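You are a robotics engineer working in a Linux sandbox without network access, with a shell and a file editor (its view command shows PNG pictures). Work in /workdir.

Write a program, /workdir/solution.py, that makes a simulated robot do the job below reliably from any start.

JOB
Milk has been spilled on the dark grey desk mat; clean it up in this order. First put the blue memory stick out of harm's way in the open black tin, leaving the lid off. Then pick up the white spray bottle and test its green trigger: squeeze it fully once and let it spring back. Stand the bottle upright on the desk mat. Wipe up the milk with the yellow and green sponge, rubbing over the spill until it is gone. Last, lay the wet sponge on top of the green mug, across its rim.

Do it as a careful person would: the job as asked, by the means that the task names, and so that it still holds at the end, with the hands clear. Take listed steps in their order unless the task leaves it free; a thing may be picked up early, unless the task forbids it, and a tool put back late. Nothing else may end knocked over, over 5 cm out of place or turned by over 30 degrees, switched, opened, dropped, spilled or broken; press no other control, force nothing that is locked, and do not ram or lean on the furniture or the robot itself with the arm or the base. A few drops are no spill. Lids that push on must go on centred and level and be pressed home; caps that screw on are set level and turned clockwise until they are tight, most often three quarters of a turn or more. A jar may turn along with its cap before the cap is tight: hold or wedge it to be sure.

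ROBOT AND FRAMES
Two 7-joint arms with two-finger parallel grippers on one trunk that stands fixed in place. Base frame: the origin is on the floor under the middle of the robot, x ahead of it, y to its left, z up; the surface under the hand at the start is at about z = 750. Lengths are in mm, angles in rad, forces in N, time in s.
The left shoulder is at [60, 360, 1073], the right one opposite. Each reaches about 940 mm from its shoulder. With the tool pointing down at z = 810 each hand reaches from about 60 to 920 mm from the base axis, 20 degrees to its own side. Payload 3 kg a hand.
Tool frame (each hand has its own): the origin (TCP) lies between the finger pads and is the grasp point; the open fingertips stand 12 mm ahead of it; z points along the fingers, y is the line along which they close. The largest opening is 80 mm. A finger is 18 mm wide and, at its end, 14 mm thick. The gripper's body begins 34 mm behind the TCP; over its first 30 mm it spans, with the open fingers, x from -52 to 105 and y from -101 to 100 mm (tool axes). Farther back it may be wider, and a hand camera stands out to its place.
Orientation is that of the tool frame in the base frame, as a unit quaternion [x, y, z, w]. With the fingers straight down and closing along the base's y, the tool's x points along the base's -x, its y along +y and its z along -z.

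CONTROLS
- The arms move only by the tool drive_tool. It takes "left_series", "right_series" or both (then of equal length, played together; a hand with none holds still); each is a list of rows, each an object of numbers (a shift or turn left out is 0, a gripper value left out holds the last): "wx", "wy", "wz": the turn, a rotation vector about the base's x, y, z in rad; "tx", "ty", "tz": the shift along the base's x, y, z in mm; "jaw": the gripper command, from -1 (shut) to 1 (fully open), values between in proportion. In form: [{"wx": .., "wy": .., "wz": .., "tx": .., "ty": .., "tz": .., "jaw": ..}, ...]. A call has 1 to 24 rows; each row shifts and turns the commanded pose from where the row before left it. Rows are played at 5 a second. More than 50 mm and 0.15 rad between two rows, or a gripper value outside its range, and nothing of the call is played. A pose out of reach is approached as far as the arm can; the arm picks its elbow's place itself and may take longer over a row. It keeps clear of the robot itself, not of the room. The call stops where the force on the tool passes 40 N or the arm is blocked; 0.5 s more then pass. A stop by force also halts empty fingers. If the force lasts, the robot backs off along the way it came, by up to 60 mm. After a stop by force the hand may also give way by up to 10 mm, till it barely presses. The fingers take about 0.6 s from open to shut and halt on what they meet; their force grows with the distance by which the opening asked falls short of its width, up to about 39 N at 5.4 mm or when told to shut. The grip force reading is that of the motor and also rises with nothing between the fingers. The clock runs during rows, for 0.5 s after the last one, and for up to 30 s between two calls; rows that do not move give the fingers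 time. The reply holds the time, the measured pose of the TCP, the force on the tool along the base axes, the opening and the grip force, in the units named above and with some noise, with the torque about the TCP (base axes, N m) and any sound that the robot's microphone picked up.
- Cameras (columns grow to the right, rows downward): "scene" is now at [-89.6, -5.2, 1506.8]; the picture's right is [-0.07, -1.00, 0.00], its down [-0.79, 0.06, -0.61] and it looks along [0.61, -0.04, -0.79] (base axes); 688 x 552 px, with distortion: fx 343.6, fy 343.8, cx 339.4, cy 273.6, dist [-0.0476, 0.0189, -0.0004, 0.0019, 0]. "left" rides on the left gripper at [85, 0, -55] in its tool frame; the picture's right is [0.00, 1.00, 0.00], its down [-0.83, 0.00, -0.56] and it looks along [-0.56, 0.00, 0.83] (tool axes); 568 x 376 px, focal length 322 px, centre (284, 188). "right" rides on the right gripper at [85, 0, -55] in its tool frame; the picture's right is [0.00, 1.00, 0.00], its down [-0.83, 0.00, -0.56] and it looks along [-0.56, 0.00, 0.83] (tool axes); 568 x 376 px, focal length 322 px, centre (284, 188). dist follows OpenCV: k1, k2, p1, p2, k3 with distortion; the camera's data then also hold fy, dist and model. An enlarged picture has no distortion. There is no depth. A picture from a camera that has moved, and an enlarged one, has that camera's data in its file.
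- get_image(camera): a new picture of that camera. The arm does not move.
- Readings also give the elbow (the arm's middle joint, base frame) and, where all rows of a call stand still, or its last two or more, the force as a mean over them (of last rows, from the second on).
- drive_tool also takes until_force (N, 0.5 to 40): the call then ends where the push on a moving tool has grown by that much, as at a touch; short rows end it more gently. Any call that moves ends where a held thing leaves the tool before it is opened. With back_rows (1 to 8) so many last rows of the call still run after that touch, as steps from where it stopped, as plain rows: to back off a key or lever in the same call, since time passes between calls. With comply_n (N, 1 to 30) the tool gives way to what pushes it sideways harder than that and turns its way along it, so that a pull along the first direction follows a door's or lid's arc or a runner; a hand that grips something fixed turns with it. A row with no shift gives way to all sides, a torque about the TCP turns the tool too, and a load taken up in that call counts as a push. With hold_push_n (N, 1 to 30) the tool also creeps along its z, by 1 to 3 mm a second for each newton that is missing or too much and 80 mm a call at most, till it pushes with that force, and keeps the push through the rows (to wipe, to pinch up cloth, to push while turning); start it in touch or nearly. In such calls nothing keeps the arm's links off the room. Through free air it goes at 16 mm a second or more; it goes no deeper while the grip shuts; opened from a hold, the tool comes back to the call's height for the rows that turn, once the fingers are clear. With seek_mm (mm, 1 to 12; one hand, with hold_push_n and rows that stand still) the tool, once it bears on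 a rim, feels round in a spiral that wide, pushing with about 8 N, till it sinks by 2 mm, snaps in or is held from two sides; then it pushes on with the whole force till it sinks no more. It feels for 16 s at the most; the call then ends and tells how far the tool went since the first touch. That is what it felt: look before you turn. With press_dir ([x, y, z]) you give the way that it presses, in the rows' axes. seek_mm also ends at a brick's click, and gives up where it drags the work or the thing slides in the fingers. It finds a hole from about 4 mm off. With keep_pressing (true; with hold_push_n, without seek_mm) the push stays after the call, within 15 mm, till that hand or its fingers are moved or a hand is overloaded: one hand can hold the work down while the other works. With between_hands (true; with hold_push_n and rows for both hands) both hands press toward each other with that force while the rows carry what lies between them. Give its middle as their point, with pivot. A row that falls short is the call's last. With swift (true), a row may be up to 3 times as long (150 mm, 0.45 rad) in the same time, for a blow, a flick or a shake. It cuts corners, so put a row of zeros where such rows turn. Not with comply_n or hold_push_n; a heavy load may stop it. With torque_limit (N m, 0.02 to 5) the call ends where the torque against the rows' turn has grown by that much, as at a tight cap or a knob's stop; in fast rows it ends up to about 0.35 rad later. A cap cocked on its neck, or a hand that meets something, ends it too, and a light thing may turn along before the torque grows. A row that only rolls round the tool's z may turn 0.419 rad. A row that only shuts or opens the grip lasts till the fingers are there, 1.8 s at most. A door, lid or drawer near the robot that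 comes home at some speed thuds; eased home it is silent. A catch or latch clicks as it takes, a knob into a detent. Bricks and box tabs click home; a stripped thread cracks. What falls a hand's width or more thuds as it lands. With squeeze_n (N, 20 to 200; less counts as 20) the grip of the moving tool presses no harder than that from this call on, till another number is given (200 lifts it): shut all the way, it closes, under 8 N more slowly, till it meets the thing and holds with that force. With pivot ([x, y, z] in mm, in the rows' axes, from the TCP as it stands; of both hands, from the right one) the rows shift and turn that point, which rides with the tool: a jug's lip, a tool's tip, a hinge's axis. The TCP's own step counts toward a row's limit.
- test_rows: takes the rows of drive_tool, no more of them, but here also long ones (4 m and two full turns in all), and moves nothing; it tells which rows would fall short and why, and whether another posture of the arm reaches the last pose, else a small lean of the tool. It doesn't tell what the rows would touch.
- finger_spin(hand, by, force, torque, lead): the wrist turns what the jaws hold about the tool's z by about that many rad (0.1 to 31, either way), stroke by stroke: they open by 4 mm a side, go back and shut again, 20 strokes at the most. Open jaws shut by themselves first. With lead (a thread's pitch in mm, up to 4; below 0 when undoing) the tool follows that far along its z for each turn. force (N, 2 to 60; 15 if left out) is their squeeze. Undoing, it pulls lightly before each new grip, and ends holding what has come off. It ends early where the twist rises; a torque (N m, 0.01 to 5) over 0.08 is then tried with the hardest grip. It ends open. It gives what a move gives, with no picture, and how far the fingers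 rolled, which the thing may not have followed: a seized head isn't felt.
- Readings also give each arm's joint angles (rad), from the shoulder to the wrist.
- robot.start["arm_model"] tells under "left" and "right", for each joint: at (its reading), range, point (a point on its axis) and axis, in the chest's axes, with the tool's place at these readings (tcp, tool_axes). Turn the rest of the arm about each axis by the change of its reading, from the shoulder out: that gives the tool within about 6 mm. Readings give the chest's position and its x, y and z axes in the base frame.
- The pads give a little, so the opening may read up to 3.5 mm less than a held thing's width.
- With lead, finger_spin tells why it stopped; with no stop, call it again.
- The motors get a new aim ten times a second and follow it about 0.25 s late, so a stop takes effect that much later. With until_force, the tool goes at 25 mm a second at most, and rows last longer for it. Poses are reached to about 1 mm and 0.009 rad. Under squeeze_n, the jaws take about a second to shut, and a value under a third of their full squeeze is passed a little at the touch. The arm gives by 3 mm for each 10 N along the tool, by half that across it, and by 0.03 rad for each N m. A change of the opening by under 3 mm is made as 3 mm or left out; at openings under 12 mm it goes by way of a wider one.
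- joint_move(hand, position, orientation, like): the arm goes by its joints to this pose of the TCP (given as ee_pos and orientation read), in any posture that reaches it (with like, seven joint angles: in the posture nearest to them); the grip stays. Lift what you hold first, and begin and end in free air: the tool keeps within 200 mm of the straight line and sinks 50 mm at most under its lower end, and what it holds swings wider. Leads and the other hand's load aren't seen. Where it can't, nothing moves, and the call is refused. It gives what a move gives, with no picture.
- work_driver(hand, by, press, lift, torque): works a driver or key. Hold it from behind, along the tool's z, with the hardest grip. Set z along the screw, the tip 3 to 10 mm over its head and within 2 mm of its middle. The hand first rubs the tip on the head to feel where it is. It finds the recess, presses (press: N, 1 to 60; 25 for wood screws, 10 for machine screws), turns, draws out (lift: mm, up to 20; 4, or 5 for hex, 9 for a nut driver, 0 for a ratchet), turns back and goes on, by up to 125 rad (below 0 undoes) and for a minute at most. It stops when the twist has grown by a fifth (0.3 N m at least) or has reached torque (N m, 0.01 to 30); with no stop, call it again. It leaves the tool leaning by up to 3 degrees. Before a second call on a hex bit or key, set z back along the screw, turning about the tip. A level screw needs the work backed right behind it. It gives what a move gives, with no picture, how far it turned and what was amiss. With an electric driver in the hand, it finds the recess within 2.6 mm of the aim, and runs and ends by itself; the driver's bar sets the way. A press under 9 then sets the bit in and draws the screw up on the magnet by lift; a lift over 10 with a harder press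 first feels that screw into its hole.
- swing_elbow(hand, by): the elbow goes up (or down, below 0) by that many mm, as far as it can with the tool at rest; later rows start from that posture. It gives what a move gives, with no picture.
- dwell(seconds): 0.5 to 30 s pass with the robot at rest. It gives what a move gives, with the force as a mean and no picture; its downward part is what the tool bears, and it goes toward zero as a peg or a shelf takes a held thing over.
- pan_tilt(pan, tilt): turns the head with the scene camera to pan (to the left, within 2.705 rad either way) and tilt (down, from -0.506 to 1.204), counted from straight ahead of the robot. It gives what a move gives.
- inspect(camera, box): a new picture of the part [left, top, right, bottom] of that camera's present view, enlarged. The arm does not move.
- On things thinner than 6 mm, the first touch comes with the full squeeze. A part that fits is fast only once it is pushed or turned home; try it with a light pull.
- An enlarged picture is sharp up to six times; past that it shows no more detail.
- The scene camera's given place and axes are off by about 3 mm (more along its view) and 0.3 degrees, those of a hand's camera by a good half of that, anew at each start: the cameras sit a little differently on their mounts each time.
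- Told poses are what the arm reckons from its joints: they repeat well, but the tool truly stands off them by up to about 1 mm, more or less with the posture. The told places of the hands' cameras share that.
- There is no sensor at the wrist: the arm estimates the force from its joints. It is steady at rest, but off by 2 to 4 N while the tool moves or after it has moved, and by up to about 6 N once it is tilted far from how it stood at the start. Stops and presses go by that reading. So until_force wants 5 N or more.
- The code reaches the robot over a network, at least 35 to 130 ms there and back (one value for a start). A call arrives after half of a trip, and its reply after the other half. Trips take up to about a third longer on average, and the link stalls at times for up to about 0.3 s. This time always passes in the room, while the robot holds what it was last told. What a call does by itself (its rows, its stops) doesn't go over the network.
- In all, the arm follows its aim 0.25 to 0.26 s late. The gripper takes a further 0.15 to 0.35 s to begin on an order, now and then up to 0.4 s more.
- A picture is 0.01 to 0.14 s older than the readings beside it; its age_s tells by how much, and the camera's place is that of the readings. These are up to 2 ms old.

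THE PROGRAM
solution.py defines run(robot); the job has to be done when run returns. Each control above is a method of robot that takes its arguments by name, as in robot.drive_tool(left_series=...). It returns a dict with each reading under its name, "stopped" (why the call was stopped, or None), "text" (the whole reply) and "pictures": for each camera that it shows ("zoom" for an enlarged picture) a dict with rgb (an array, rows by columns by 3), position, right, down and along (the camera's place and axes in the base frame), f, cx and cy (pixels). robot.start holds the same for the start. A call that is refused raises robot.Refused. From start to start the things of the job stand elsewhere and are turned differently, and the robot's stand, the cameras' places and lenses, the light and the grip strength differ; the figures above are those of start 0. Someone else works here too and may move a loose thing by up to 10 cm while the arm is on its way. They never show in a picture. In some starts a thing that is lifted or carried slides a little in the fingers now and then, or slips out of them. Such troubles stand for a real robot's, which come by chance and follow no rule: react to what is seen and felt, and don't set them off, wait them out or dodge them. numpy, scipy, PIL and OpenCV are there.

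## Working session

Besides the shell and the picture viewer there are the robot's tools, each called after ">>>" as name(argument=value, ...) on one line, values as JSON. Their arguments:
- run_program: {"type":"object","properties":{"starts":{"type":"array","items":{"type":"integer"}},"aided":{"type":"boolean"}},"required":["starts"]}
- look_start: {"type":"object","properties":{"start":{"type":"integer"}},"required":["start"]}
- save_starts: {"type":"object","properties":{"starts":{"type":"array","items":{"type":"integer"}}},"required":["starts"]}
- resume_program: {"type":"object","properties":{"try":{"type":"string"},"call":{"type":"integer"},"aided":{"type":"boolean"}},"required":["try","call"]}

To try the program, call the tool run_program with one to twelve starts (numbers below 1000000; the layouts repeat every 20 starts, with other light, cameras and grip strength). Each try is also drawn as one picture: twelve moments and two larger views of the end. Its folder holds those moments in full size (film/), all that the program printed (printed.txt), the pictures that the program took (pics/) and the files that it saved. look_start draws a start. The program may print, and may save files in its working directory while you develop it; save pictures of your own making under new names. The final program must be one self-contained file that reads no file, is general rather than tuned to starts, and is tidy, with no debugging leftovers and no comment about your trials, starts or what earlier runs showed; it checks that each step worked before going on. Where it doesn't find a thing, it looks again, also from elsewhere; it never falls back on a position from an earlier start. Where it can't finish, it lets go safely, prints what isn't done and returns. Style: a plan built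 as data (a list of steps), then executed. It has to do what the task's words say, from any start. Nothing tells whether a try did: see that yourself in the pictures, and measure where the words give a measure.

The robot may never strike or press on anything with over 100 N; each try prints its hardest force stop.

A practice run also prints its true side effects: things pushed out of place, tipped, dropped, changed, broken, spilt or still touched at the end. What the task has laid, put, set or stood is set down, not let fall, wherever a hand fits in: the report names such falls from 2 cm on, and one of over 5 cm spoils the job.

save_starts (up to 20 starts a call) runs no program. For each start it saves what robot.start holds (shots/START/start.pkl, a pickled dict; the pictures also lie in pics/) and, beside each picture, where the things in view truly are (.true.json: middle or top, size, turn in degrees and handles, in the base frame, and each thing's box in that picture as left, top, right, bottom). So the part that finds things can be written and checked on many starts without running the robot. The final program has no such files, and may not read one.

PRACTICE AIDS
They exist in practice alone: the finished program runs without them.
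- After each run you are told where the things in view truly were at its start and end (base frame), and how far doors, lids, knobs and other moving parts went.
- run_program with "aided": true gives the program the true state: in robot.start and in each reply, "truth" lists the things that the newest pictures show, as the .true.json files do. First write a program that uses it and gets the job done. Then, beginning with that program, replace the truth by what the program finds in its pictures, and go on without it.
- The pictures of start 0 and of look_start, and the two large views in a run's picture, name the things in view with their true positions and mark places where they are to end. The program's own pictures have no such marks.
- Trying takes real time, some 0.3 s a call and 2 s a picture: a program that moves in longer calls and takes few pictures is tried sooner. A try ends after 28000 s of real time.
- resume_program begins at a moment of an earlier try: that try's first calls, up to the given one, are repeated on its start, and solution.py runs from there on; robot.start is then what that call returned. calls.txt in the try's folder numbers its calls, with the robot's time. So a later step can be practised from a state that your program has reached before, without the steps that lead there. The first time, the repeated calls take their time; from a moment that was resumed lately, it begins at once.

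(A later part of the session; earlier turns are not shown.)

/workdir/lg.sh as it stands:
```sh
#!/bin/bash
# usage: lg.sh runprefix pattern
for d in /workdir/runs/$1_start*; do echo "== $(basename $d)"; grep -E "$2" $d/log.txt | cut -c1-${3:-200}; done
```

>>> run_program(starts=[24,25,26,27,29,30,34,36,37,43], aided=true)

```text
start 24: the program ran to its end; ended at 193 s after 133 calls; force stops 0; side effects: none; picture: runs/019_start24/film.png
truly, at the start (base frame, mm): memory stick middle [698.0, -667.0, 754.0], turned 165.0 degrees; tin middle [493.0, -601.0, 758.0], turned -2.0 degrees; spray bottle middle [471.0, -468.0, 885.0], turned -96.0 degrees; spray bottle trigger middle [475.0, -431.0, 975.0], turned to -0.0 degrees (shut 0.0, open 20.0); desk mat middle [604.0, 114.0, 752.0], turned -90.0 degrees; sponge middle [650.0, -280.0, 770.0]; mug middle [682.0, -466.0, 797.0], turned -170.0 degrees; number pad zero key middle [647.0, -9.0, 777.0], slid to -0.0 (shut 0.0, open 4.0); number pad one key middle [665.0, 2.0, 777.0], slid to -0.0 (shut 0.0, open 4.0); number pad two key middle [667.0, -17.0, 777.0], slid to -0.0 (shut 0.0, open 4.0); right arrow key middle [644.0, 24.0, 777.0], slid to -0.0 (shut 0.0, open 4.0); number pad full stop key middle [650.0, -38.0, 777.0], slid to -0.0 (shut 0.0, open 4.0); number pad three key middle [669.0, -36.0, 777.0], slid to -0.0 (shut 0.0, open 4.0); number pad four key middle [684.0, 4.0, 777.0], slid to -0.0 (shut 0.0, open 4.0); number pad five key middle [686.0, -15.0, 777.0], slid to -0.0 (shut 0.0, open 4.0); down arrow key middle [642.0, 43.0, 777.0], slid to -0.0 (shut 0.0, open 4.0)
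truly, at the end (base frame, mm): memory stick middle [502.0, -602.0, 758.0], turned 88.0 degrees; tin middle [493.0, -601.0, 758.0], turned -2.0 degrees; spray bottle middle [519.0, 17.0, 889.0], turned 0.0 degrees; spray bottle trigger middle [482.0, 17.0, 979.0], turned to -0.0 degrees (shut 0.0, open 20.0); desk mat middle [604.0, 114.0, 752.0], turned -90.0 degrees; sponge middle [702.0, -463.0, 861.0]; mug middle [682.0, -466.0, 797.0], turned -170.0 degrees; system key middle [617.0, 325.0, 777.0], slid to -0.0 (shut 0.0, open 4.0); control key middle [615.0, 349.0, 777.0], slid to -0.0 (shut 0.0, open 4.0); alt key middle [619.0, 302.0, 777.0], slid to -0.0 (shut 0.0, open 4.0); shift key middle [634.0, 341.0, 777.0], slid to -0.0 (shut 0.0, open 4.0); letter z key middle [637.0, 310.0, 777.0], slid to -0.0 (shut 0.0, open 4.0); letter x key middle [639.0, 291.0, 777.0], slid to -0.0 (shut 0.0, open 4.0); letter c key middle [641.0, 272.0, 777.0], slid to -0.0 (shut 0.0, open 4.0); caps lock key middle [653.0, 348.0, 777.0], slid to -0.0 (shut 0.0, open 4.0); letter a key middle [655.0, 322.0, 777.0], slid to -0.0 (shut 0.0, open 4.0)
truly, parts that move: spray bottle trigger turns from 0 (shut) to 20 (open) degrees: -0 at the start, -0 to 20 on the way, -0 at the end; number pad zero key slides from 0 (shut) to 4 (open) mm: -0 at the start, -0 to -0 on the way, -0 at the end; number pad one key slides from 0 (shut) to 4 (open) mm: -0 at the start, -0 to -0 on the way, -0 at the end; number pad two key slides from 0 (shut) to 4 (open) mm: -0 at the start, -0 to -0 on the way, -0 at the end; right arrow key slides from 0 (shut) to 4 (open) mm: -0 at the start, -0 to -0 on the way, -0 at the end; number pad full stop key slides from 0 (shut) to 4 (open) mm: -0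 at the start, -0 to -0 on the way, -0 at the end; number pad three key slides from 0 (shut) to 4 (open) mm: -0 at the start, -0 to -0 on the way, -0 at the end; number pad four key slides from 0 (shut) to 4 (open) mm: -0 at the start, -0 to -0 on the way, -0 at the end
The job is done.

start 25: the program ran to its end; ended at 194 s after 135 calls; force stops 0; side effects: none; picture: runs/019_start25/film.png
truly, at the start (base frame, mm): memory stick middle [698.0, -667.0, 754.0], turned 165.0 degrees; tin middle [519.0, -532.0, 758.0], turned 71.0 degrees; spray bottle middle [537.0, -400.0, 885.0], turned 0.0 degrees; spray bottle trigger middle [501.0, -400.0, 975.0], turned to -0.0 degrees (shut 0.0, open 20.0); desk mat middle [604.0, 114.0, 752.0], turned -90.0 degrees; sponge middle [650.0, -280.0, 770.0]; mug middle [705.0, -424.0, 797.0], turned -162.0 degrees; right arrow key middle [644.0, 24.0, 777.0], slid to -0.0 (shut 0.0, open 4.0); number pad zero key middle [647.0, -9.0, 777.0], slid to -0.0 (shut 0.0, open 4.0); down arrow key middle [642.0, 43.0, 777.0], slid to -0.0 (shut 0.0, open 4.0); number pad full stop key middle [650.0, -38.0, 777.0], slid to -0.0 (shut 0.0, open 4.0); left arrow key middle [640.0, 62.0, 777.0], slid to -0.0 (shut 0.0, open 4.0); number pad one key middle [665.0, 2.0, 777.0], slid to -0.0 (shut 0.0, open 4.0); number pad two key middle [667.0, -17.0, 777.0], slid to -0.0 (shut 0.0, open 4.0); up arrow key middle [661.0, 45.0, 777.0], slid to -0.0 (shut 0.0, open 4.0); number pad enter key middle [661.0, -56.0, 777.0], slid to -0.0 (shut 0.0, open 4.0)
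truly, at the end (base frame, mm): memory stick middle [517.0, -537.0, 758.0], turned 160.0 degrees; tin middle [519.0, -532.0, 758.0], turned 71.0 degrees; spray bottle middle [515.0, 15.0, 889.0], turned 0.0 degrees; spray bottle trigger middle [478.0, 15.0, 979.0], turned to -0.0 degrees (shut 0.0, open 20.0); desk mat middle [604.0, 114.0, 752.0], turned -90.0 degrees; sponge middle [722.0, -417.0, 861.0]; mug middle [705.0, -424.0, 797.0], turned -162.0 degrees; system key middle [617.0, 325.0, 777.0], slid to -0.0 (shut 0.0, open 4.0); control key middle [615.0, 349.0, 777.0], slid to -0.0 (shut 0.0, open 4.0); alt key middle [619.0, 302.0, 777.0], slid to -0.0 (shut 0.0, open 4.0); shift key middle [634.0, 341.0, 777.0], slid to -0.0 (shut 0.0, open 4.0); letter z key middle [637.0, 310.0, 777.0], slid to -0.0 (shut 0.0, open 4.0); letter x key middle [639.0, 291.0, 777.0], slid to -0.0 (shut 0.0, open 4.0); letter c key middle [641.0, 272.0, 777.0], slid to -0.0 (shut 0.0, open 4.0); space key middle [625.0, 230.0, 777.0], slid to -0.0 (shut 0.0, open 4.0); letter a key middle [655.0, 322.0, 777.0], slid to -0.0 (shut 0.0, open 4.0)
truly, parts that move: spray bottle trigger turns from 0 (shut) to 20 (open) degrees: -0 at the start, -0 to 20 on the way, -0 at the end; right arrow key slides from 0 (shut) to 4 (open) mm: -0 at the start, -0 to -0 on the way, -0 at the end; number pad zero key slides from 0 (shut) to 4 (open) mm: -0 at the start, -0 to -0 on the way, -0 at the end; down arrow key slides from 0 (shut) to 4 (open) mm: -0 at the start, -0 to -0 on the way, -0 at the end; number pad full stop key slides from 0 (shut) to 4 (open) mm: -0 at the start, -0 to -0 on the way, -0 at the end; left arrow key slides from 0 (shut) to 4 (open) mm: -0 at the start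, -0 to -0 on the way, -0 at the end; number pad one key slides from 0 (shut) to 4 (open) mm: -0 at the start, -0 to -0 on the way, -0 at the end; number pad two key slides from 0 (shut) to 4 (open) mm: -0 at the start, -0 to -0 on the way, -0 at the end
The job is done.

start 26: the program ran to its end; ended at 213 s after 150 calls; force stops 0; side effects: desk sponge was dropped, not set down; desk sponge was laid on the spill, not wiped over it; picture: runs/019_start26/film.png
truly, at the start (base frame, mm): memory stick middle [598.0, -667.0, 754.0], turned 165.0 degrees; tin middle [416.0, -572.0, 758.0], turned -60.0 degrees; spray bottle middle [377.0, -438.0, 885.0], turned 5.0 degrees; spray bottle trigger middle [340.0, -442.0, 975.0], turned to -0.0 degrees (shut 0.0, open 20.0); desk mat middle [504.0, 114.0, 752.0], turned -90.0 degrees; sponge middle [550.0, -280.0, 770.0]; mug middle [594.0, -407.0, 797.0], turned 164.0 degrees; number pad full stop key middle [550.0, -38.0, 777.0], slid to -0.0 (shut 0.0, open 4.0); number pad zero key middle [547.0, -9.0, 777.0], slid to -0.0 (shut 0.0, open 4.0); number pad enter key middle [561.0, -56.0, 777.0], slid to -0.0 (shut 0.0, open 4.0); right arrow key middle [544.0, 24.0, 777.0], slid to -0.0 (shut 0.0, open 4.0); number pad two key middle [567.0, -17.0, 777.0], slid to -0.0 (shut 0.0, open 4.0); number pad three key middle [569.0, -36.0, 777.0], slid to -0.0 (shut 0.0, open 4.0); number pad one key middle [565.0, 2.0, 777.0], slid to -0.0 (shut 0.0, open 4.0); down arrow key middle [542.0, 43.0, 777.0], slid to -0.0 (shut 0.0, open 4.0); number pad five key middle [586.0, -15.0, 777.0], slid to -0.0 (shut 0.0, open 4.0)
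truly, at the end (base frame, mm): memory stick middle [420.0, -581.0, 758.0], turned 31.0 degrees; tin middle [416.0, -572.0, 758.0], turned -61.0 degrees; spray bottle middle [420.0, 19.0, 889.0], turned 0.0 degrees; spray bottle trigger middle [383.0, 18.0, 979.0], turned to -0.0 degrees (shut 0.0, open 20.0); desk mat middle [504.0, 114.0, 752.0], turned -90.0 degrees; sponge middle [418.0, -108.0, 770.0]; mug middle [594.0, -407.0, 797.0], turned 164.0 degrees; system key middle [517.0, 325.0, 777.0], slid to -0.0 (shut 0.0, open 4.0); control key middle [514.0, 349.0, 777.0], slid to -0.0 (shut 0.0, open 4.0); alt key middle [519.0, 302.0, 777.0], slid to -0.0 (shut 0.0, open 4.0); shift key middle [534.0, 341.0, 777.0], slid to -0.0 (shut 0.0, open 4.0); letter z key middle [537.0, 310.0, 777.0], slid to -0.0 (shut 0.0, open 4.0); letter x key middle [539.0, 291.0, 777.0], slid to -0.0 (shut 0.0, open 4.0); letter c key middle [540.0, 272.0, 777.0], slid to -0.0 (shut 0.0, open 4.0); caps lock key middle [553.0, 348.0, 777.0], slid to -0.0 (shut 0.0, open 4.0); letter a key middle [555.0, 322.0, 777.0], slid to -0.0 (shut 0.0, open 4.0)
truly, parts that move: spray bottle trigger turns from 0 (shut) to 20 (open) degrees: -0 at the start, -0 to 20 on the way, -0 at the end; number pad full stop key slides from 0 (shut) to 4 (open) mm: -0 at the start, -0 to -0 on the way, -0 at the end; number pad zero key slides from 0 (shut) to 4 (open) mm: -0 at the start, -0 to -0 on the way, -0 at the end; number pad enter key slides from 0 (shut) to 4 (open) mm: -0 at the start, -0 to -0 on the way, -0 at the end; right arrow key slides from 0 (shut) to 4 (open) mm: -0 at the start, -0 to -0 on the way, -0 at the end; number pad two key slides from 0 (shut) to 4 (open) mm: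 -0 at the start, -0 to -0 on the way, -0 at the end; number pad three key slides from 0 (shut) to 4 (open) mm: -0 at the start, -0 to -0 on the way, -0 at the end; number pad one key slides from 0 (shut) to 4 (open) mm: -0 at the start, -0 to -0 on the way, -0 at the end
Stopped because there is no room for the hand. Not done: wipe up the milk; lay the sponge across the mug; stand back and check the result

start 27: the program ran to its end; ended at 193 s after 137 calls; force stops 0; side effects: none; picture: runs/019_start27/film.png
truly, at the start (base frame, mm): memory stick middle [598.0, -717.0, 754.0], turned 165.0 degrees; tin middle [428.0, -633.0, 758.0], turned 57.0 degrees; spray bottle middle [458.0, -468.0, 885.0], turned 49.0 degrees; spray bottle trigger middle [434.0, -495.0, 975.0], turned to -0.0 degrees (shut 0.0, open 20.0); desk mat middle [504.0, 64.0, 752.0], turned -90.0 degrees; sponge middle [550.0, -330.0, 770.0]; mug middle [617.0, -522.0, 797.0], turned -87.0 degrees; tablet middle [784.0, 95.0, 1000.0], turned -90.0 degrees; audio interface power switch middle [732.0, -28.0, 821.0], turned to 12.0 degrees (shut -12.0, open 12.0); headphone level knob middle [728.0, -83.0, 823.0], turned to 0.0 degrees (shut 0.0, open 270.0); curved monitor middle [831.0, 104.0, 1142.0], turned -90.0 degrees; number pad four key middle [584.0, -46.0, 777.0], slid to -0.0 (shut 0.0, open 4.0); number pad seven key middle [603.0, -44.0, 778.0], slid to -0.0 (shut 0.0, open 4.0); page down key middle [601.0, -21.0, 778.0], slid to -0.0 (shut 0.0, open 4.0); number pad number lock key middle [622.0, -43.0, 779.0], slid to -0.0 (shut 0.0, open 4.0); page up key middle [620.0, -19.0, 779.0], slid to -0.0 (shut 0.0, open 4.0)
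truly, at the end (base frame, mm): memory stick middle [427.0, -635.0, 758.0], turned 148.0 degrees; tin middle [428.0, -633.0, 758.0], turned 57.0 degrees; spray bottle middle [420.0, -32.0, 889.0], turned 0.0 degrees; spray bottle trigger middle [384.0, -32.0, 979.0], turned to -0.0 degrees (shut 0.0, open 20.0); desk mat middle [504.0, 64.0, 752.0], turned -90.0 degrees; sponge middle [617.0, -505.0, 861.0]; mug middle [617.0, -522.0, 797.0], turned -87.0 degrees; system key middle [517.0, 275.0, 777.0], slid to -0.0 (shut 0.0, open 4.0); control key middle [515.0, 299.0, 777.0], slid to -0.0 (shut 0.0, open 4.0); alt key middle [519.0, 252.0, 777.0], slid to -0.0 (shut 0.0, open 4.0); shift key middle [534.0, 291.0, 777.0], slid to -0.0 (shut 0.0, open 4.0); letter z key middle [537.0, 260.0, 777.0], slid to -0.0 (shut 0.0, open 4.0); letter x key middle [539.0, 241.0, 777.0], slid to -0.0 (shut 0.0, open 4.0); letter c key middle [541.0, 222.0, 777.0], slid to -0.0 (shut 0.0, open 4.0); space key middle [525.0, 180.0, 777.0], slid to -0.0 (shut 0.0, open 4.0); letter a key middle [555.0, 272.0, 777.0], slid to -0.0 (shut 0.0, open 4.0)
truly, parts that move: spray bottle trigger turns from 0 (shut) to 20 (open) degrees: -0 at the start, -0 to 20 on the way, -0 at the end; audio interface power switch turns from -12 (shut) to 12 (open) degrees: 12 at the start, 12 to 12 on the way, 12 at the end; headphone level knob turns from 0 (shut) to 270 (open) degrees: 0 at the start, 0 to 0 on the way, 0 at the end; number pad four key slides from 0 (shut) to 4 (open) mm: -0 at the start, -0 to -0 on the way, -0 at the end; number pad seven key slides from 0 (shut) to 4 (open) mm: -0 at the start, -0 to -0 on the way, -0 at the end; page down key slides from 0 (shut) to 4 (open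) mm: -0 at the start, -0 to -0 on the way, -0 at the end; number pad number lock key slides from 0 (shut) to 4 (open) mm: -0 at the start, -0 to -0 on the way, -0 at the end; page up key slides from 0 (shut) to 4 (open) mm: -0 at the start, -0 to -0 on the way, -0 at the end
The job is done.

start 29: the program ran to its end; ended at 207 s after 135 calls; force stops 0; side effects: none; picture: runs/019_start29/film.png
truly, at the start (base frame, mm): memory stick middle [648.0, -717.0, 754.0], turned 165.0 degrees; tin middle [510.0, -786.0, 758.0], turned 87.0 degrees; spray bottle middle [455.0, -566.0, 885.0], turned 171.0 degrees; spray bottle trigger middle [492.0, -572.0, 975.0], turned to -0.0 degrees (shut 0.0, open 20.0); desk mat middle [554.0, 64.0, 752.0], turned -90.0 degrees; sponge middle [600.0, -330.0, 770.0]; mug middle [627.0, -522.0, 797.0], turned 5.0 degrees; number pad full stop key middle [600.0, -88.0, 777.0], slid to -0.0 (shut 0.0, open 4.0); number pad zero key middle [597.0, -59.0, 777.0], slid to -0.0 (shut 0.0, open 4.0); right arrow key middle [594.0, -26.0, 777.0], slid to -0.0 (shut 0.0, open 4.0); number pad enter key middle [611.0, -106.0, 777.0], slid to -0.0 (shut 0.0, open 4.0); left mouse button middle [561.0, -207.0, 781.0], slid to -0.0 (shut 0.0, open 1.0); down arrow key middle [592.0, -7.0, 777.0], slid to -0.0 (shut 0.0, open 4.0); number pad two key middle [617.0, -67.0, 777.0], slid to -0.0 (shut 0.0, open 4.0); number pad three key middle [619.0, -86.0, 777.0], slid to -0.0 (shut 0.0, open 4.0); number pad one key middle [615.0, -48.0, 777.0], slid to -0.0 (shut 0.0, open 4.0)
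truly, at the end (base frame, mm): memory stick middle [512.0, -771.0, 758.0], turned -6.0 degrees; tin middle [510.0, -786.0, 758.0], turned 87.0 degrees; spray bottle middle [465.0, -31.0, 889.0], turned 0.0 degrees; spray bottle trigger middle [428.0, -31.0, 979.0], turned to -0.0 degrees (shut 0.0, open 20.0); desk mat middle [554.0, 64.0, 752.0], turned -90.0 degrees; sponge middle [609.0, -521.0, 861.0]; mug middle [627.0, -522.0, 797.0], turned 5.0 degrees; system key middle [567.0, 275.0, 777.0], slid to -0.0 (shut 0.0, open 4.0); control key middle [565.0, 299.0, 777.0], slid to -0.0 (shut 0.0, open 4.0); alt key middle [569.0, 251.0, 777.0], slid to -0.0 (shut 0.0, open 4.0); shift key middle [584.0, 291.0, 777.0], slid to -0.0 (shut 0.0, open 4.0); letter z key middle [587.0, 260.0, 777.0], slid to -0.0 (shut 0.0, open 4.0); letter x key middle [589.0, 241.0, 777.0], slid to -0.0 (shut 0.0, open 4.0); letter c key middle [591.0, 222.0, 777.0], slid to -0.0 (shut 0.0, open 4.0); caps lock key middle [603.0, 298.0, 777.0], slid to -0.0 (shut 0.0, open 4.0); letter a key middle [605.0, 272.0, 777.0], slid to -0.0 (shut 0.0, open 4.0)
truly, parts that move: spray bottle trigger turns from 0 (shut) to 20 (open) degrees: -0 at the start, -0 to 20 on the way, -0 at the end; number pad full stop key slides from 0 (shut) to 4 (open) mm: -0 at the start, -0 to -0 on the way, -0 at the end; number pad zero key slides from 0 (shut) to 4 (open) mm: -0 at the start, -0 to -0 on the way, -0 at the end; right arrow key slides from 0 (shut) to 4 (open) mm: -0 at the start, -0 to -0 on the way, -0 at the end; number pad enter key slides from 0 (shut) to 4 (open) mm: -0 at the start, -0 to -0 on the way, -0 at the end; left mouse button slides from 0 (shut) to 1 (open) mm: -0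 at the start, -0 to -0 on the way, -0 at the end; down arrow key slides from 0 (shut) to 4 (open) mm: -0 at the start, -0 to -0 on the way, -0 at the end; number pad two key slides from 0 (shut) to 4 (open) mm: -0 at the start, -0 to -0 on the way, -0 at the end
The job is done.

start 30: the program ran to its end; ended at 197 s after 134 calls; force stops 0; side effects: none; picture: runs/019_start30/film.png
truly, at the start (base frame, mm): memory stick middle [648.0, -667.0, 754.0], turned 165.0 degrees; tin middle [461.0, -532.0, 758.0], turned 139.0 degrees; spray bottle middle [464.0, -405.0, 885.0], turned -36.0 degrees; spray bottle trigger middle [434.0, -383.0, 975.0], turned to -0.0 degrees (shut 0.0, open 20.0); desk mat middle [554.0, 114.0, 752.0], turned -90.0 degrees; sponge middle [600.0, -280.0, 770.0]; mug middle [609.0, -463.0, 797.0], turned 79.0 degrees; left mouse button middle [561.0, -157.0, 781.0], slid to -0.0 (shut 0.0, open 1.0); mouse wheel middle [562.0, -171.0, 782.0], turned to -0.0 degrees (shut 0.0, open 360.0); computer mouse middle [526.0, -167.0, 774.0], turned -88.0 degrees; right mouse button middle [562.0, -185.0, 779.0], slid to -0.0 (shut 0.0, open 1.0); number pad full stop key middle [600.0, -38.0, 777.0], slid to -0.0 (shut 0.0, open 4.0); number pad enter key middle [611.0, -56.0, 777.0], slid to -0.0 (shut 0.0, open 4.0); number pad zero key middle [597.0, -9.0, 777.0], slid to -0.0 (shut 0.0, open 4.0); number pad three key middle [619.0, -36.0, 777.0], slid to -0.0 (shut 0.0, open 4.0); number pad two key middle [617.0, -17.0, 777.0], slid to -0.0 (shut 0.0, open 4.0)
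truly, at the end (base frame, mm): memory stick middle [460.0, -531.0, 758.0], turned 50.0 degrees; tin middle [461.0, -532.0, 758.0], turned 139.0 degrees; spray bottle middle [464.0, 14.0, 889.0], turned 0.0 degrees; spray bottle trigger middle [427.0, 14.0, 979.0], turned to -0.0 degrees (shut 0.0, open 20.0); desk mat middle [554.0, 114.0, 752.0], turned -90.0 degrees; sponge middle [606.0, -482.0, 861.0]; mug middle [609.0, -463.0, 797.0], turned 79.0 degrees; system key middle [567.0, 325.0, 777.0], slid to -0.0 (shut 0.0, open 4.0); control key middle [565.0, 349.0, 777.0], slid to -0.0 (shut 0.0, open 4.0); alt key middle [569.0, 302.0, 777.0], slid to -0.0 (shut 0.0, open 4.0); shift key middle [584.0, 341.0, 777.0], slid to -0.0 (shut 0.0, open 4.0); letter z key middle [587.0, 310.0, 777.0], slid to -0.0 (shut 0.0, open 4.0); letter x key middle [589.0, 291.0, 777.0], slid to -0.0 (shut 0.0, open 4.0); letter c key middle [591.0, 272.0, 777.0], slid to -0.0 (shut 0.0, open 4.0); space key middle [575.0, 230.0, 777.0], slid to -0.0 (shut 0.0, open 4.0); letter a key middle [605.0, 322.0, 777.0], slid to -0.0 (shut 0.0, open 4.0)
truly, parts that move: spray bottle trigger turns from 0 (shut) to 20 (open) degrees: -0 at the start, -0 to 20 on the way, -0 at the end; left mouse button slides from 0 (shut) to 1 (open) mm: -0 at the start, -0 to -0 on the way, -0 at the end; mouse wheel turns from 0 (shut) to 360 (open) degrees: -0 at the start, -0 to -0 on the way, 0 at the end; right mouse button slides from 0 (shut) to 1 (open) mm: -0 at the start, -0 to -0 on the way, -0 at the end; number pad full stop key slides from 0 (shut) to 4 (open) mm: -0 at the start, -0 to -0 on the way, -0 at the end; number pad enter key slides from 0 (shut) to 4 (open) mm: -0 at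 the start, -0 to -0 on the way, -0 at the end; number pad zero key slides from 0 (shut) to 4 (open) mm: -0 at the start, -0 to -0 on the way, -0 at the end; number pad three key slides from 0 (shut) to 4 (open) mm: -0 at the start, -0 to -0 on the way, -0 at the end
The job is done.

start 34: the program ran to its end; ended at 196 s after 134 calls; force stops 0; side effects: none; picture: runs/019_start34/film.png
truly, at the start (base frame, mm): memory stick middle [648.0, -667.0, 754.0], turned 165.0 degrees; tin middle [486.0, -589.0, 758.0], turned -22.0 degrees; spray bottle middle [518.0, -414.0, 885.0], turned 103.0 degrees; spray bottle trigger middle [526.0, -450.0, 975.0], turned to -0.0 degrees (shut 0.0, open 20.0); desk mat middle [554.0, 114.0, 752.0], turned -90.0 degrees; sponge middle [600.0, -280.0, 770.0]; mug middle [644.0, -424.0, 797.0], turned 4.0 degrees; left mouse button middle [561.0, -157.0, 781.0], slid to -0.0 (shut 0.0, open 1.0); mouse wheel middle [562.0, -171.0, 782.0], turned to -0.0 degrees (shut 0.0, open 360.0); number pad enter key middle [611.0, -56.0, 777.0], slid to -0.0 (shut 0.0, open 4.0); number pad full stop key middle [600.0, -38.0, 777.0], slid to -0.0 (shut 0.0, open 4.0); right mouse button middle [562.0, -185.0, 779.0], slid to -0.0 (shut 0.0, open 1.0); number pad three key middle [619.0, -36.0, 777.0], slid to -0.0 (shut 0.0, open 4.0); number pad zero key middle [597.0, -9.0, 777.0], slid to -0.0 (shut 0.0, open 4.0); computer mouse middle [526.0, -167.0, 774.0], turned -88.0 degrees; number pad two key middle [617.0, -17.0, 777.0], slid to -0.0 (shut 0.0, open 4.0)
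truly, at the end (base frame, mm): memory stick middle [490.0, -592.0, 758.0], turned 70.0 degrees; tin middle [486.0, -590.0, 758.0], turned -22.0 degrees; spray bottle middle [466.0, 18.0, 889.0], turned 0.0 degrees; spray bottle trigger middle [429.0, 18.0, 979.0], turned to -0.0 degrees (shut 0.0, open 20.0); desk mat middle [554.0, 114.0, 752.0], turned -90.0 degrees; sponge middle [625.0, -425.0, 861.0]; mug middle [644.0, -424.0, 797.0], turned 4.0 degrees; system key middle [567.0, 325.0, 777.0], slid to -0.0 (shut 0.0, open 4.0); control key middle [565.0, 349.0, 777.0], slid to -0.0 (shut 0.0, open 4.0); alt key middle [569.0, 302.0, 777.0], slid to -0.0 (shut 0.0, open 4.0); shift key middle [584.0, 341.0, 777.0], slid to -0.0 (shut 0.0, open 4.0); letter z key middle [587.0, 310.0, 777.0], slid to -0.0 (shut 0.0, open 4.0); letter x key middle [589.0, 291.0, 777.0], slid to -0.0 (shut 0.0, open 4.0); letter c key middle [591.0, 272.0, 777.0], slid to -0.0 (shut 0.0, open 4.0); letter a key middle [605.0, 322.0, 777.0], slid to -0.0 (shut 0.0, open 4.0); caps lock key middle [603.0, 348.0, 777.0], slid to -0.0 (shut 0.0, open 4.0)
truly, parts that move: spray bottle trigger turns from 0 (shut) to 20 (open) degrees: -0 at the start, -0 to 20 on the way, -0 at the end; left mouse button slides from 0 (shut) to 1 (open) mm: -0 at the start, -0 to -0 on the way, -0 at the end; mouse wheel turns from 0 (shut) to 360 (open) degrees: -0 at the start, -0 to -0 on the way, -0 at the end; number pad enter key slides from 0 (shut) to 4 (open) mm: -0 at the start, -0 to -0 on the way, -0 at the end; number pad full stop key slides from 0 (shut) to 4 (open) mm: -0 at the start, -0 to -0 on the way, -0 at the end; right mouse button slides from 0 (shut) to 1 (open) mm: -0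 at the start, -0 to -0 on the way, -0 at the end; number pad three key slides from 0 (shut) to 4 (open) mm: -0 at the start, -0 to -0 on the way, -0 at the end; number pad zero key slides from 0 (shut) to 4 (open) mm: -0 at the start, -0 to -0 on the way, -0 at the end
The job is done.

start 36: the program ran to its end; ended at 195 s after 136 calls; force stops 0; side effects: none; picture: runs/019_start36/film.png
truly, at the start (base frame, mm): memory stick middle [648.0, -667.0, 754.0], turned 165.0 degrees; tin middle [434.0, -626.0, 758.0], turned 43.0 degrees; spray bottle middle [438.0, -471.0, 885.0], turned -53.0 degrees; spray bottle trigger middle [416.0, -442.0, 975.0], turned to -0.0 degrees (shut 0.0, open 20.0); desk mat middle [554.0, 114.0, 752.0], turned -90.0 degrees; sponge middle [600.0, -280.0, 770.0]; mug middle [650.0, -444.0, 797.0], turned -176.0 degrees; tin lid middle [410.0, -730.0, 751.0], turned -90.0 degrees; left mouse button middle [561.0, -157.0, 781.0], slid to -0.0 (shut 0.0, open 1.0); computer mouse middle [526.0, -167.0, 774.0], turned -88.0 degrees; mouse wheel middle [562.0, -171.0, 782.0], turned to -0.0 degrees (shut 0.0, open 360.0); memory stick middle [601.0, -653.0, 754.0], turned 172.0 degrees; number pad full stop key middle [600.0, -38.0, 777.0], slid to -0.0 (shut 0.0, open 4.0); right mouse button middle [562.0, -185.0, 779.0], slid to -0.0 (shut 0.0, open 1.0); number pad zero key middle [597.0, -9.0, 777.0], slid to -0.0 (shut 0.0, open 4.0); tablet plug middle [657.0, -587.0, 781.0], turned -167.0 degrees
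truly, at the end (base frame, mm): memory stick middle [426.0, -636.0, 758.0], turned 133.0 degrees; tin middle [435.0, -627.0, 758.0], turned 43.0 degrees; spray bottle middle [468.0, 15.0, 889.0], turned 0.0 degrees; spray bottle trigger middle [431.0, 16.0, 979.0], turned to -0.0 degrees (shut 0.0, open 20.0); desk mat middle [554.0, 114.0, 752.0], turned -90.0 degrees; sponge middle [669.0, -444.0, 861.0]; mug middle [650.0, -444.0, 797.0], turned -175.0 degrees; system key middle [567.0, 325.0, 777.0], slid to -0.0 (shut 0.0, open 4.0); control key middle [565.0, 349.0, 777.0], slid to -0.0 (shut 0.0, open 4.0); alt key middle [569.0, 302.0, 777.0], slid to -0.0 (shut 0.0, open 4.0); shift key middle [584.0, 341.0, 777.0], slid to -0.0 (shut 0.0, open 4.0); letter z key middle [587.0, 310.0, 777.0], slid to -0.0 (shut 0.0, open 4.0); letter x key middle [589.0, 291.0, 777.0], slid to -0.0 (shut 0.0, open 4.0); letter c key middle [591.0, 272.0, 777.0], slid to -0.0 (shut 0.0, open 4.0); space key middle [575.0, 230.0, 777.0], slid to -0.0 (shut 0.0, open 4.0); letter a key middle [605.0, 322.0, 777.0], slid to -0.0 (shut 0.0, open 4.0)
truly, parts that move: spray bottle trigger turns from 0 (shut) to 20 (open) degrees: -0 at the start, -0 to 20 on the way, -0 at the end; left mouse button slides from 0 (shut) to 1 (open) mm: -0 at the start, -0 to -0 on the way, -0 at the end; mouse wheel turns from 0 (shut) to 360 (open) degrees: -0 at the start, -0 to -0 on the way, -0 at the end; number pad full stop key slides from 0 (shut) to 4 (open) mm: -0 at the start, -0 to -0 on the way, -0 at the end; right mouse button slides from 0 (shut) to 1 (open) mm: -0 at the start, -0 to -0 on the way, -0 at the end; number pad zero key slides from 0 (shut) to 4 (open) mm: -0 at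 the start, -0 to -0 on the way, -0 at the end; space key slides from 0 (shut) to 4 (open) mm: -0 at the start, -0 to -0 on the way, -0 at the end; second alt key slides from 0 (shut) to 4 (open) mm: -0 at the start, -0 to -0 on the way, -0 at the end
The job is done.

start 37: the program ran to its end; ended at 194 s after 135 calls; force stops 0; side effects: none; picture: runs/019_start37/film.png
truly, at the start (base frame, mm): memory stick middle [698.0, -717.0, 754.0], turned 165.0 degrees; tin middle [566.0, -594.0, 758.0], turned 29.0 degrees; spray bottle middle [496.0, -457.0, 885.0], turned 118.0 degrees; spray bottle trigger middle [513.0, -490.0, 975.0], turned to -0.0 degrees (shut 0.0, open 20.0); desk mat middle [604.0, 64.0, 752.0], turned -90.0 degrees; sponge middle [650.0, -330.0, 770.0]; mug middle [686.0, -448.0, 797.0], turned -164.0 degrees; tablet middle [884.0, 95.0, 1000.0], turned -90.0 degrees; right arrow key middle [644.0, -26.0, 777.0], slid to -0.0 (shut 0.0, open 4.0); down arrow key middle [642.0, -7.0, 777.0], slid to -0.0 (shut 0.0, open 4.0); number pad zero key middle [647.0, -59.0, 777.0], slid to -0.0 (shut 0.0, open 4.0); number pad one key middle [665.0, -48.0, 777.0], slid to -0.0 (shut 0.0, open 4.0); up arrow key middle [661.0, -5.0, 777.0], slid to -0.0 (shut 0.0, open 4.0); left arrow key middle [640.0, 12.0, 777.0], slid to -0.0 (shut 0.0, open 4.0); number pad two key middle [667.0, -67.0, 777.0], slid to -0.0 (shut 0.0, open 4.0); battery pack middle [135.0, -935.0, 785.0], turned 166.0 degrees
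truly, at the end (base frame, mm): memory stick middle [559.0, -597.0, 758.0], turned -60.0 degrees; tin middle [565.0, -593.0, 758.0], turned 29.0 degrees; spray bottle middle [517.0, -33.0, 889.0], turned 0.0 degrees; spray bottle trigger middle [480.0, -33.0, 979.0], turned to -0.0 degrees (shut 0.0, open 20.0); desk mat middle [604.0, 64.0, 752.0], turned -90.0 degrees; sponge middle [703.0, -443.0, 861.0]; mug middle [686.0, -448.0, 797.0], turned -164.0 degrees; system key middle [617.0, 275.0, 777.0], slid to -0.0 (shut 0.0, open 4.0); control key middle [615.0, 299.0, 777.0], slid to -0.0 (shut 0.0, open 4.0); alt key middle [619.0, 252.0, 777.0], slid to -0.0 (shut 0.0, open 4.0); shift key middle [634.0, 291.0, 777.0], slid to -0.0 (shut 0.0, open 4.0); letter z key middle [637.0, 260.0, 777.0], slid to -0.0 (shut 0.0, open 4.0); letter x key middle [639.0, 241.0, 777.0], slid to -0.0 (shut 0.0, open 4.0); letter c key middle [641.0, 222.0, 777.0], slid to -0.0 (shut 0.0, open 4.0); caps lock key middle [653.0, 298.0, 777.0], slid to -0.0 (shut 0.0, open 4.0); letter a key middle [655.0, 272.0, 777.0], slid to -0.0 (shut 0.0, open 4.0)
truly, parts that move: spray bottle trigger turns from 0 (shut) to 20 (open) degrees: -0 at the start, -0 to 20 on the way, -0 at the end; right arrow key slides from 0 (shut) to 4 (open) mm: -0 at the start, -0 to -0 on the way, -0 at the end; down arrow key slides from 0 (shut) to 4 (open) mm: -0 at the start, -0 to -0 on the way, -0 at the end; number pad zero key slides from 0 (shut) to 4 (open) mm: -0 at the start, -0 to -0 on the way, -0 at the end; number pad one key slides from 0 (shut) to 4 (open) mm: -0 at the start, -0 to -0 on the way, -0 at the end; up arrow key slides from 0 (shut) to 4 (open) mm: -0 at the start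, -0 to -0 on the way, -0 at the end; left arrow key slides from 0 (shut) to 4 (open) mm: -0 at the start, -0 to -0 on the way, -0 at the end; number pad two key slides from 0 (shut) to 4 (open) mm: -0 at the start, -0 to -0 on the way, -0 at the end
The job is done.

start 43: the program ran to its end; ended at 188 s after 135 calls; force stops 0; side effects: none; picture: runs/019_start43/film.png
truly, at the start (base frame, mm): memory stick middle [748.0, -667.0, 754.0], turned 165.0 degrees; tin middle [591.0, -737.0, 758.0], turned 120.0 degrees; spray bottle middle [543.0, -479.0, 885.0], turned -30.0 degrees; spray bottle trigger middle [511.0, -460.0, 975.0], turned to -0.0 degrees (shut 0.0, open 20.0); desk mat middle [654.0, 114.0, 752.0], turned -90.0 degrees; sponge middle [700.0, -280.0, 770.0]; mug middle [729.0, -392.0, 797.0], turned -172.0 degrees; tin lid middle [510.0, -730.0, 751.0], turned -90.0 degrees; computer mouse middle [626.0, -167.0, 774.0], turned -88.0 degrees; left mouse button middle [661.0, -157.0, 781.0], slid to -0.0 (shut 0.0, open 1.0); mouse wheel middle [662.0, -171.0, 782.0], turned to -0.0 degrees (shut 0.0, open 360.0); right mouse button middle [662.0, -185.0, 779.0], slid to -0.0 (shut 0.0, open 1.0); number pad full stop key middle [700.0, -38.0, 777.0], slid to -0.0 (shut 0.0, open 4.0); number pad zero key middle [697.0, -9.0, 777.0], slid to -0.0 (shut 0.0, open 4.0); battery pack middle [340.0, -870.0, 785.0], turned 173.0 degrees; right arrow key middle [694.0, 24.0, 777.0], slid to -0.0 (shut 0.0, open 4.0)
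truly, at the end (base frame, mm): memory stick middle [589.0, -731.0, 758.0], turned 15.0 degrees; tin middle [591.0, -737.0, 758.0], turned 120.0 degrees; spray bottle middle [566.0, 16.0, 889.0], turned 0.0 degrees; spray bottle trigger middle [530.0, 16.0, 979.0], turned to -0.0 degrees (shut 0.0, open 20.0); desk mat middle [654.0, 114.0, 752.0], turned -90.0 degrees; sponge middle [749.0, -389.0, 861.0]; mug middle [729.0, -392.0, 797.0], turned -172.0 degrees; system key middle [667.0, 325.0, 777.0], slid to -0.0 (shut 0.0, open 4.0); control key middle [665.0, 349.0, 777.0], slid to -0.0 (shut 0.0, open 4.0); alt key middle [669.0, 301.0, 777.0], slid to -0.0 (shut 0.0, open 4.0); shift key middle [684.0, 341.0, 777.0], slid to -0.0 (shut 0.0, open 4.0); letter z key middle [687.0, 310.0, 777.0], slid to -0.0 (shut 0.0, open 4.0); letter x key middle [689.0, 291.0, 777.0], slid to -0.0 (shut 0.0, open 4.0); letter c key middle [691.0, 272.0, 777.0], slid to -0.0 (shut 0.0, open 4.0); letter a key middle [705.0, 322.0, 777.0], slid to -0.0 (shut 0.0, open 4.0); caps lock key middle [703.0, 348.0, 777.0], slid to -0.0 (shut 0.0, open 4.0)
truly, parts that move: spray bottle trigger turns from 0 (shut) to 20 (open) degrees: -0 at the start, -0 to 20 on the way, -0 at the end; left mouse button slides from 0 (shut) to 1 (open) mm: -0 at the start, -0 to -0 on the way, -0 at the end; mouse wheel turns from 0 (shut) to 360 (open) degrees: -0 at the start, -0 to -0 on the way, -0 at the end; right mouse button slides from 0 (shut) to 1 (open) mm: -0 at the start, -0 to -0 on the way, -0 at the end; number pad full stop key slides from 0 (shut) to 4 (open) mm: -0 at the start, -0 to -0 on the way, -0 at the end; number pad zero key slides from 0 (shut) to 4 (open) mm: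 -0 at the start, -0 to -0 on the way, -0 at the end; right arrow key slides from 0 (shut) to 4 (open) mm: -0 at the start, -0 to -0 on the way, -0 at the end; space key slides from 0 (shut) to 4 (open) mm: -0 at the start, -0 to -0 on the way, -0 at the end
The job is done.
```

```bash
cd /workdir; R=$(ls runs | tail -1 | cut -c1-3); ./lg.sh $R 'SETBACK|MOVED|CRASH|NOTFOUND|SOUND' 150 | grep -vE "^ *[0-9]+ MOVED bottle.* 755\. *\] -> .* 754\. *\] 3.14 tilt 0" | head -70
```

```text
== 019_start24
 43 MOVED stick [ 503. -602.  772.] -> [ 502. -602.  758.] -0.03 tilt 90
== 019_start25
== 019_start26
 98 SETBACK the fingers missed the sponge
100 MOVED sponge [ 548. -280.  771.] -> [ 547. -281. 1099.] 1.57 tilt None
101 MOVED sponge [ 547. -281. 1099.] -> [ 469. -451. 1130.] 2.35 tilt None
102 MOVED sponge [ 469. -451. 1130.] -> [ 345. -553. 1141.] 3.14 tilt None
105 find sponge None ev 0.28 11333 NOTFOUND
106 MOVED sponge [ 345. -553. 1140.] -> [ 446. -649. 1141.] 3.14 tilt None
109 find sponge None ev 0.21 16064 NOTFOUND
110 MOVED sponge [ 445. -649. 1141.] -> [ 425. -368. 1141.] -3.13 tilt None
113 find sponge None ev 0.17 23691 NOTFOUND
114 MOVED sponge [ 425. -369. 1141.] -> [ 405. -128. 1141.] -3.13 tilt None
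117 find sponge None ev 0.07 25299 NOTFOUND
118 MOVED sponge [ 406. -129. 1141.] -> [ 418. -108.  770.] -2.74 tilt None
118 SOUND ['heard: thud']
118 SETBACK the sponge is not to be seen
125 SETBACK there is no room for the hand
131 SETBACK there is no room for the hand
137 SETBACK there is no room for the hand
143 SETBACK there is no room for the hand
149 SETBACK there is no room for the hand
== 019_start27
== 019_start29
 43 MOVED stick [ 512. -766.  775.] -> [ 512. -771.  758.] -1.68 tilt 90
== 019_start30
== 019_start34
== 019_start36
== 019_start37
 43 MOVED stick [ 558. -598.  771.] -> [ 559. -597.  758.] -2.62 tilt 90
== 019_start43
 43 MOVED stick [ 588. -728.  772.] -> [ 589. -731.  758.] -1.31 tilt 90
```

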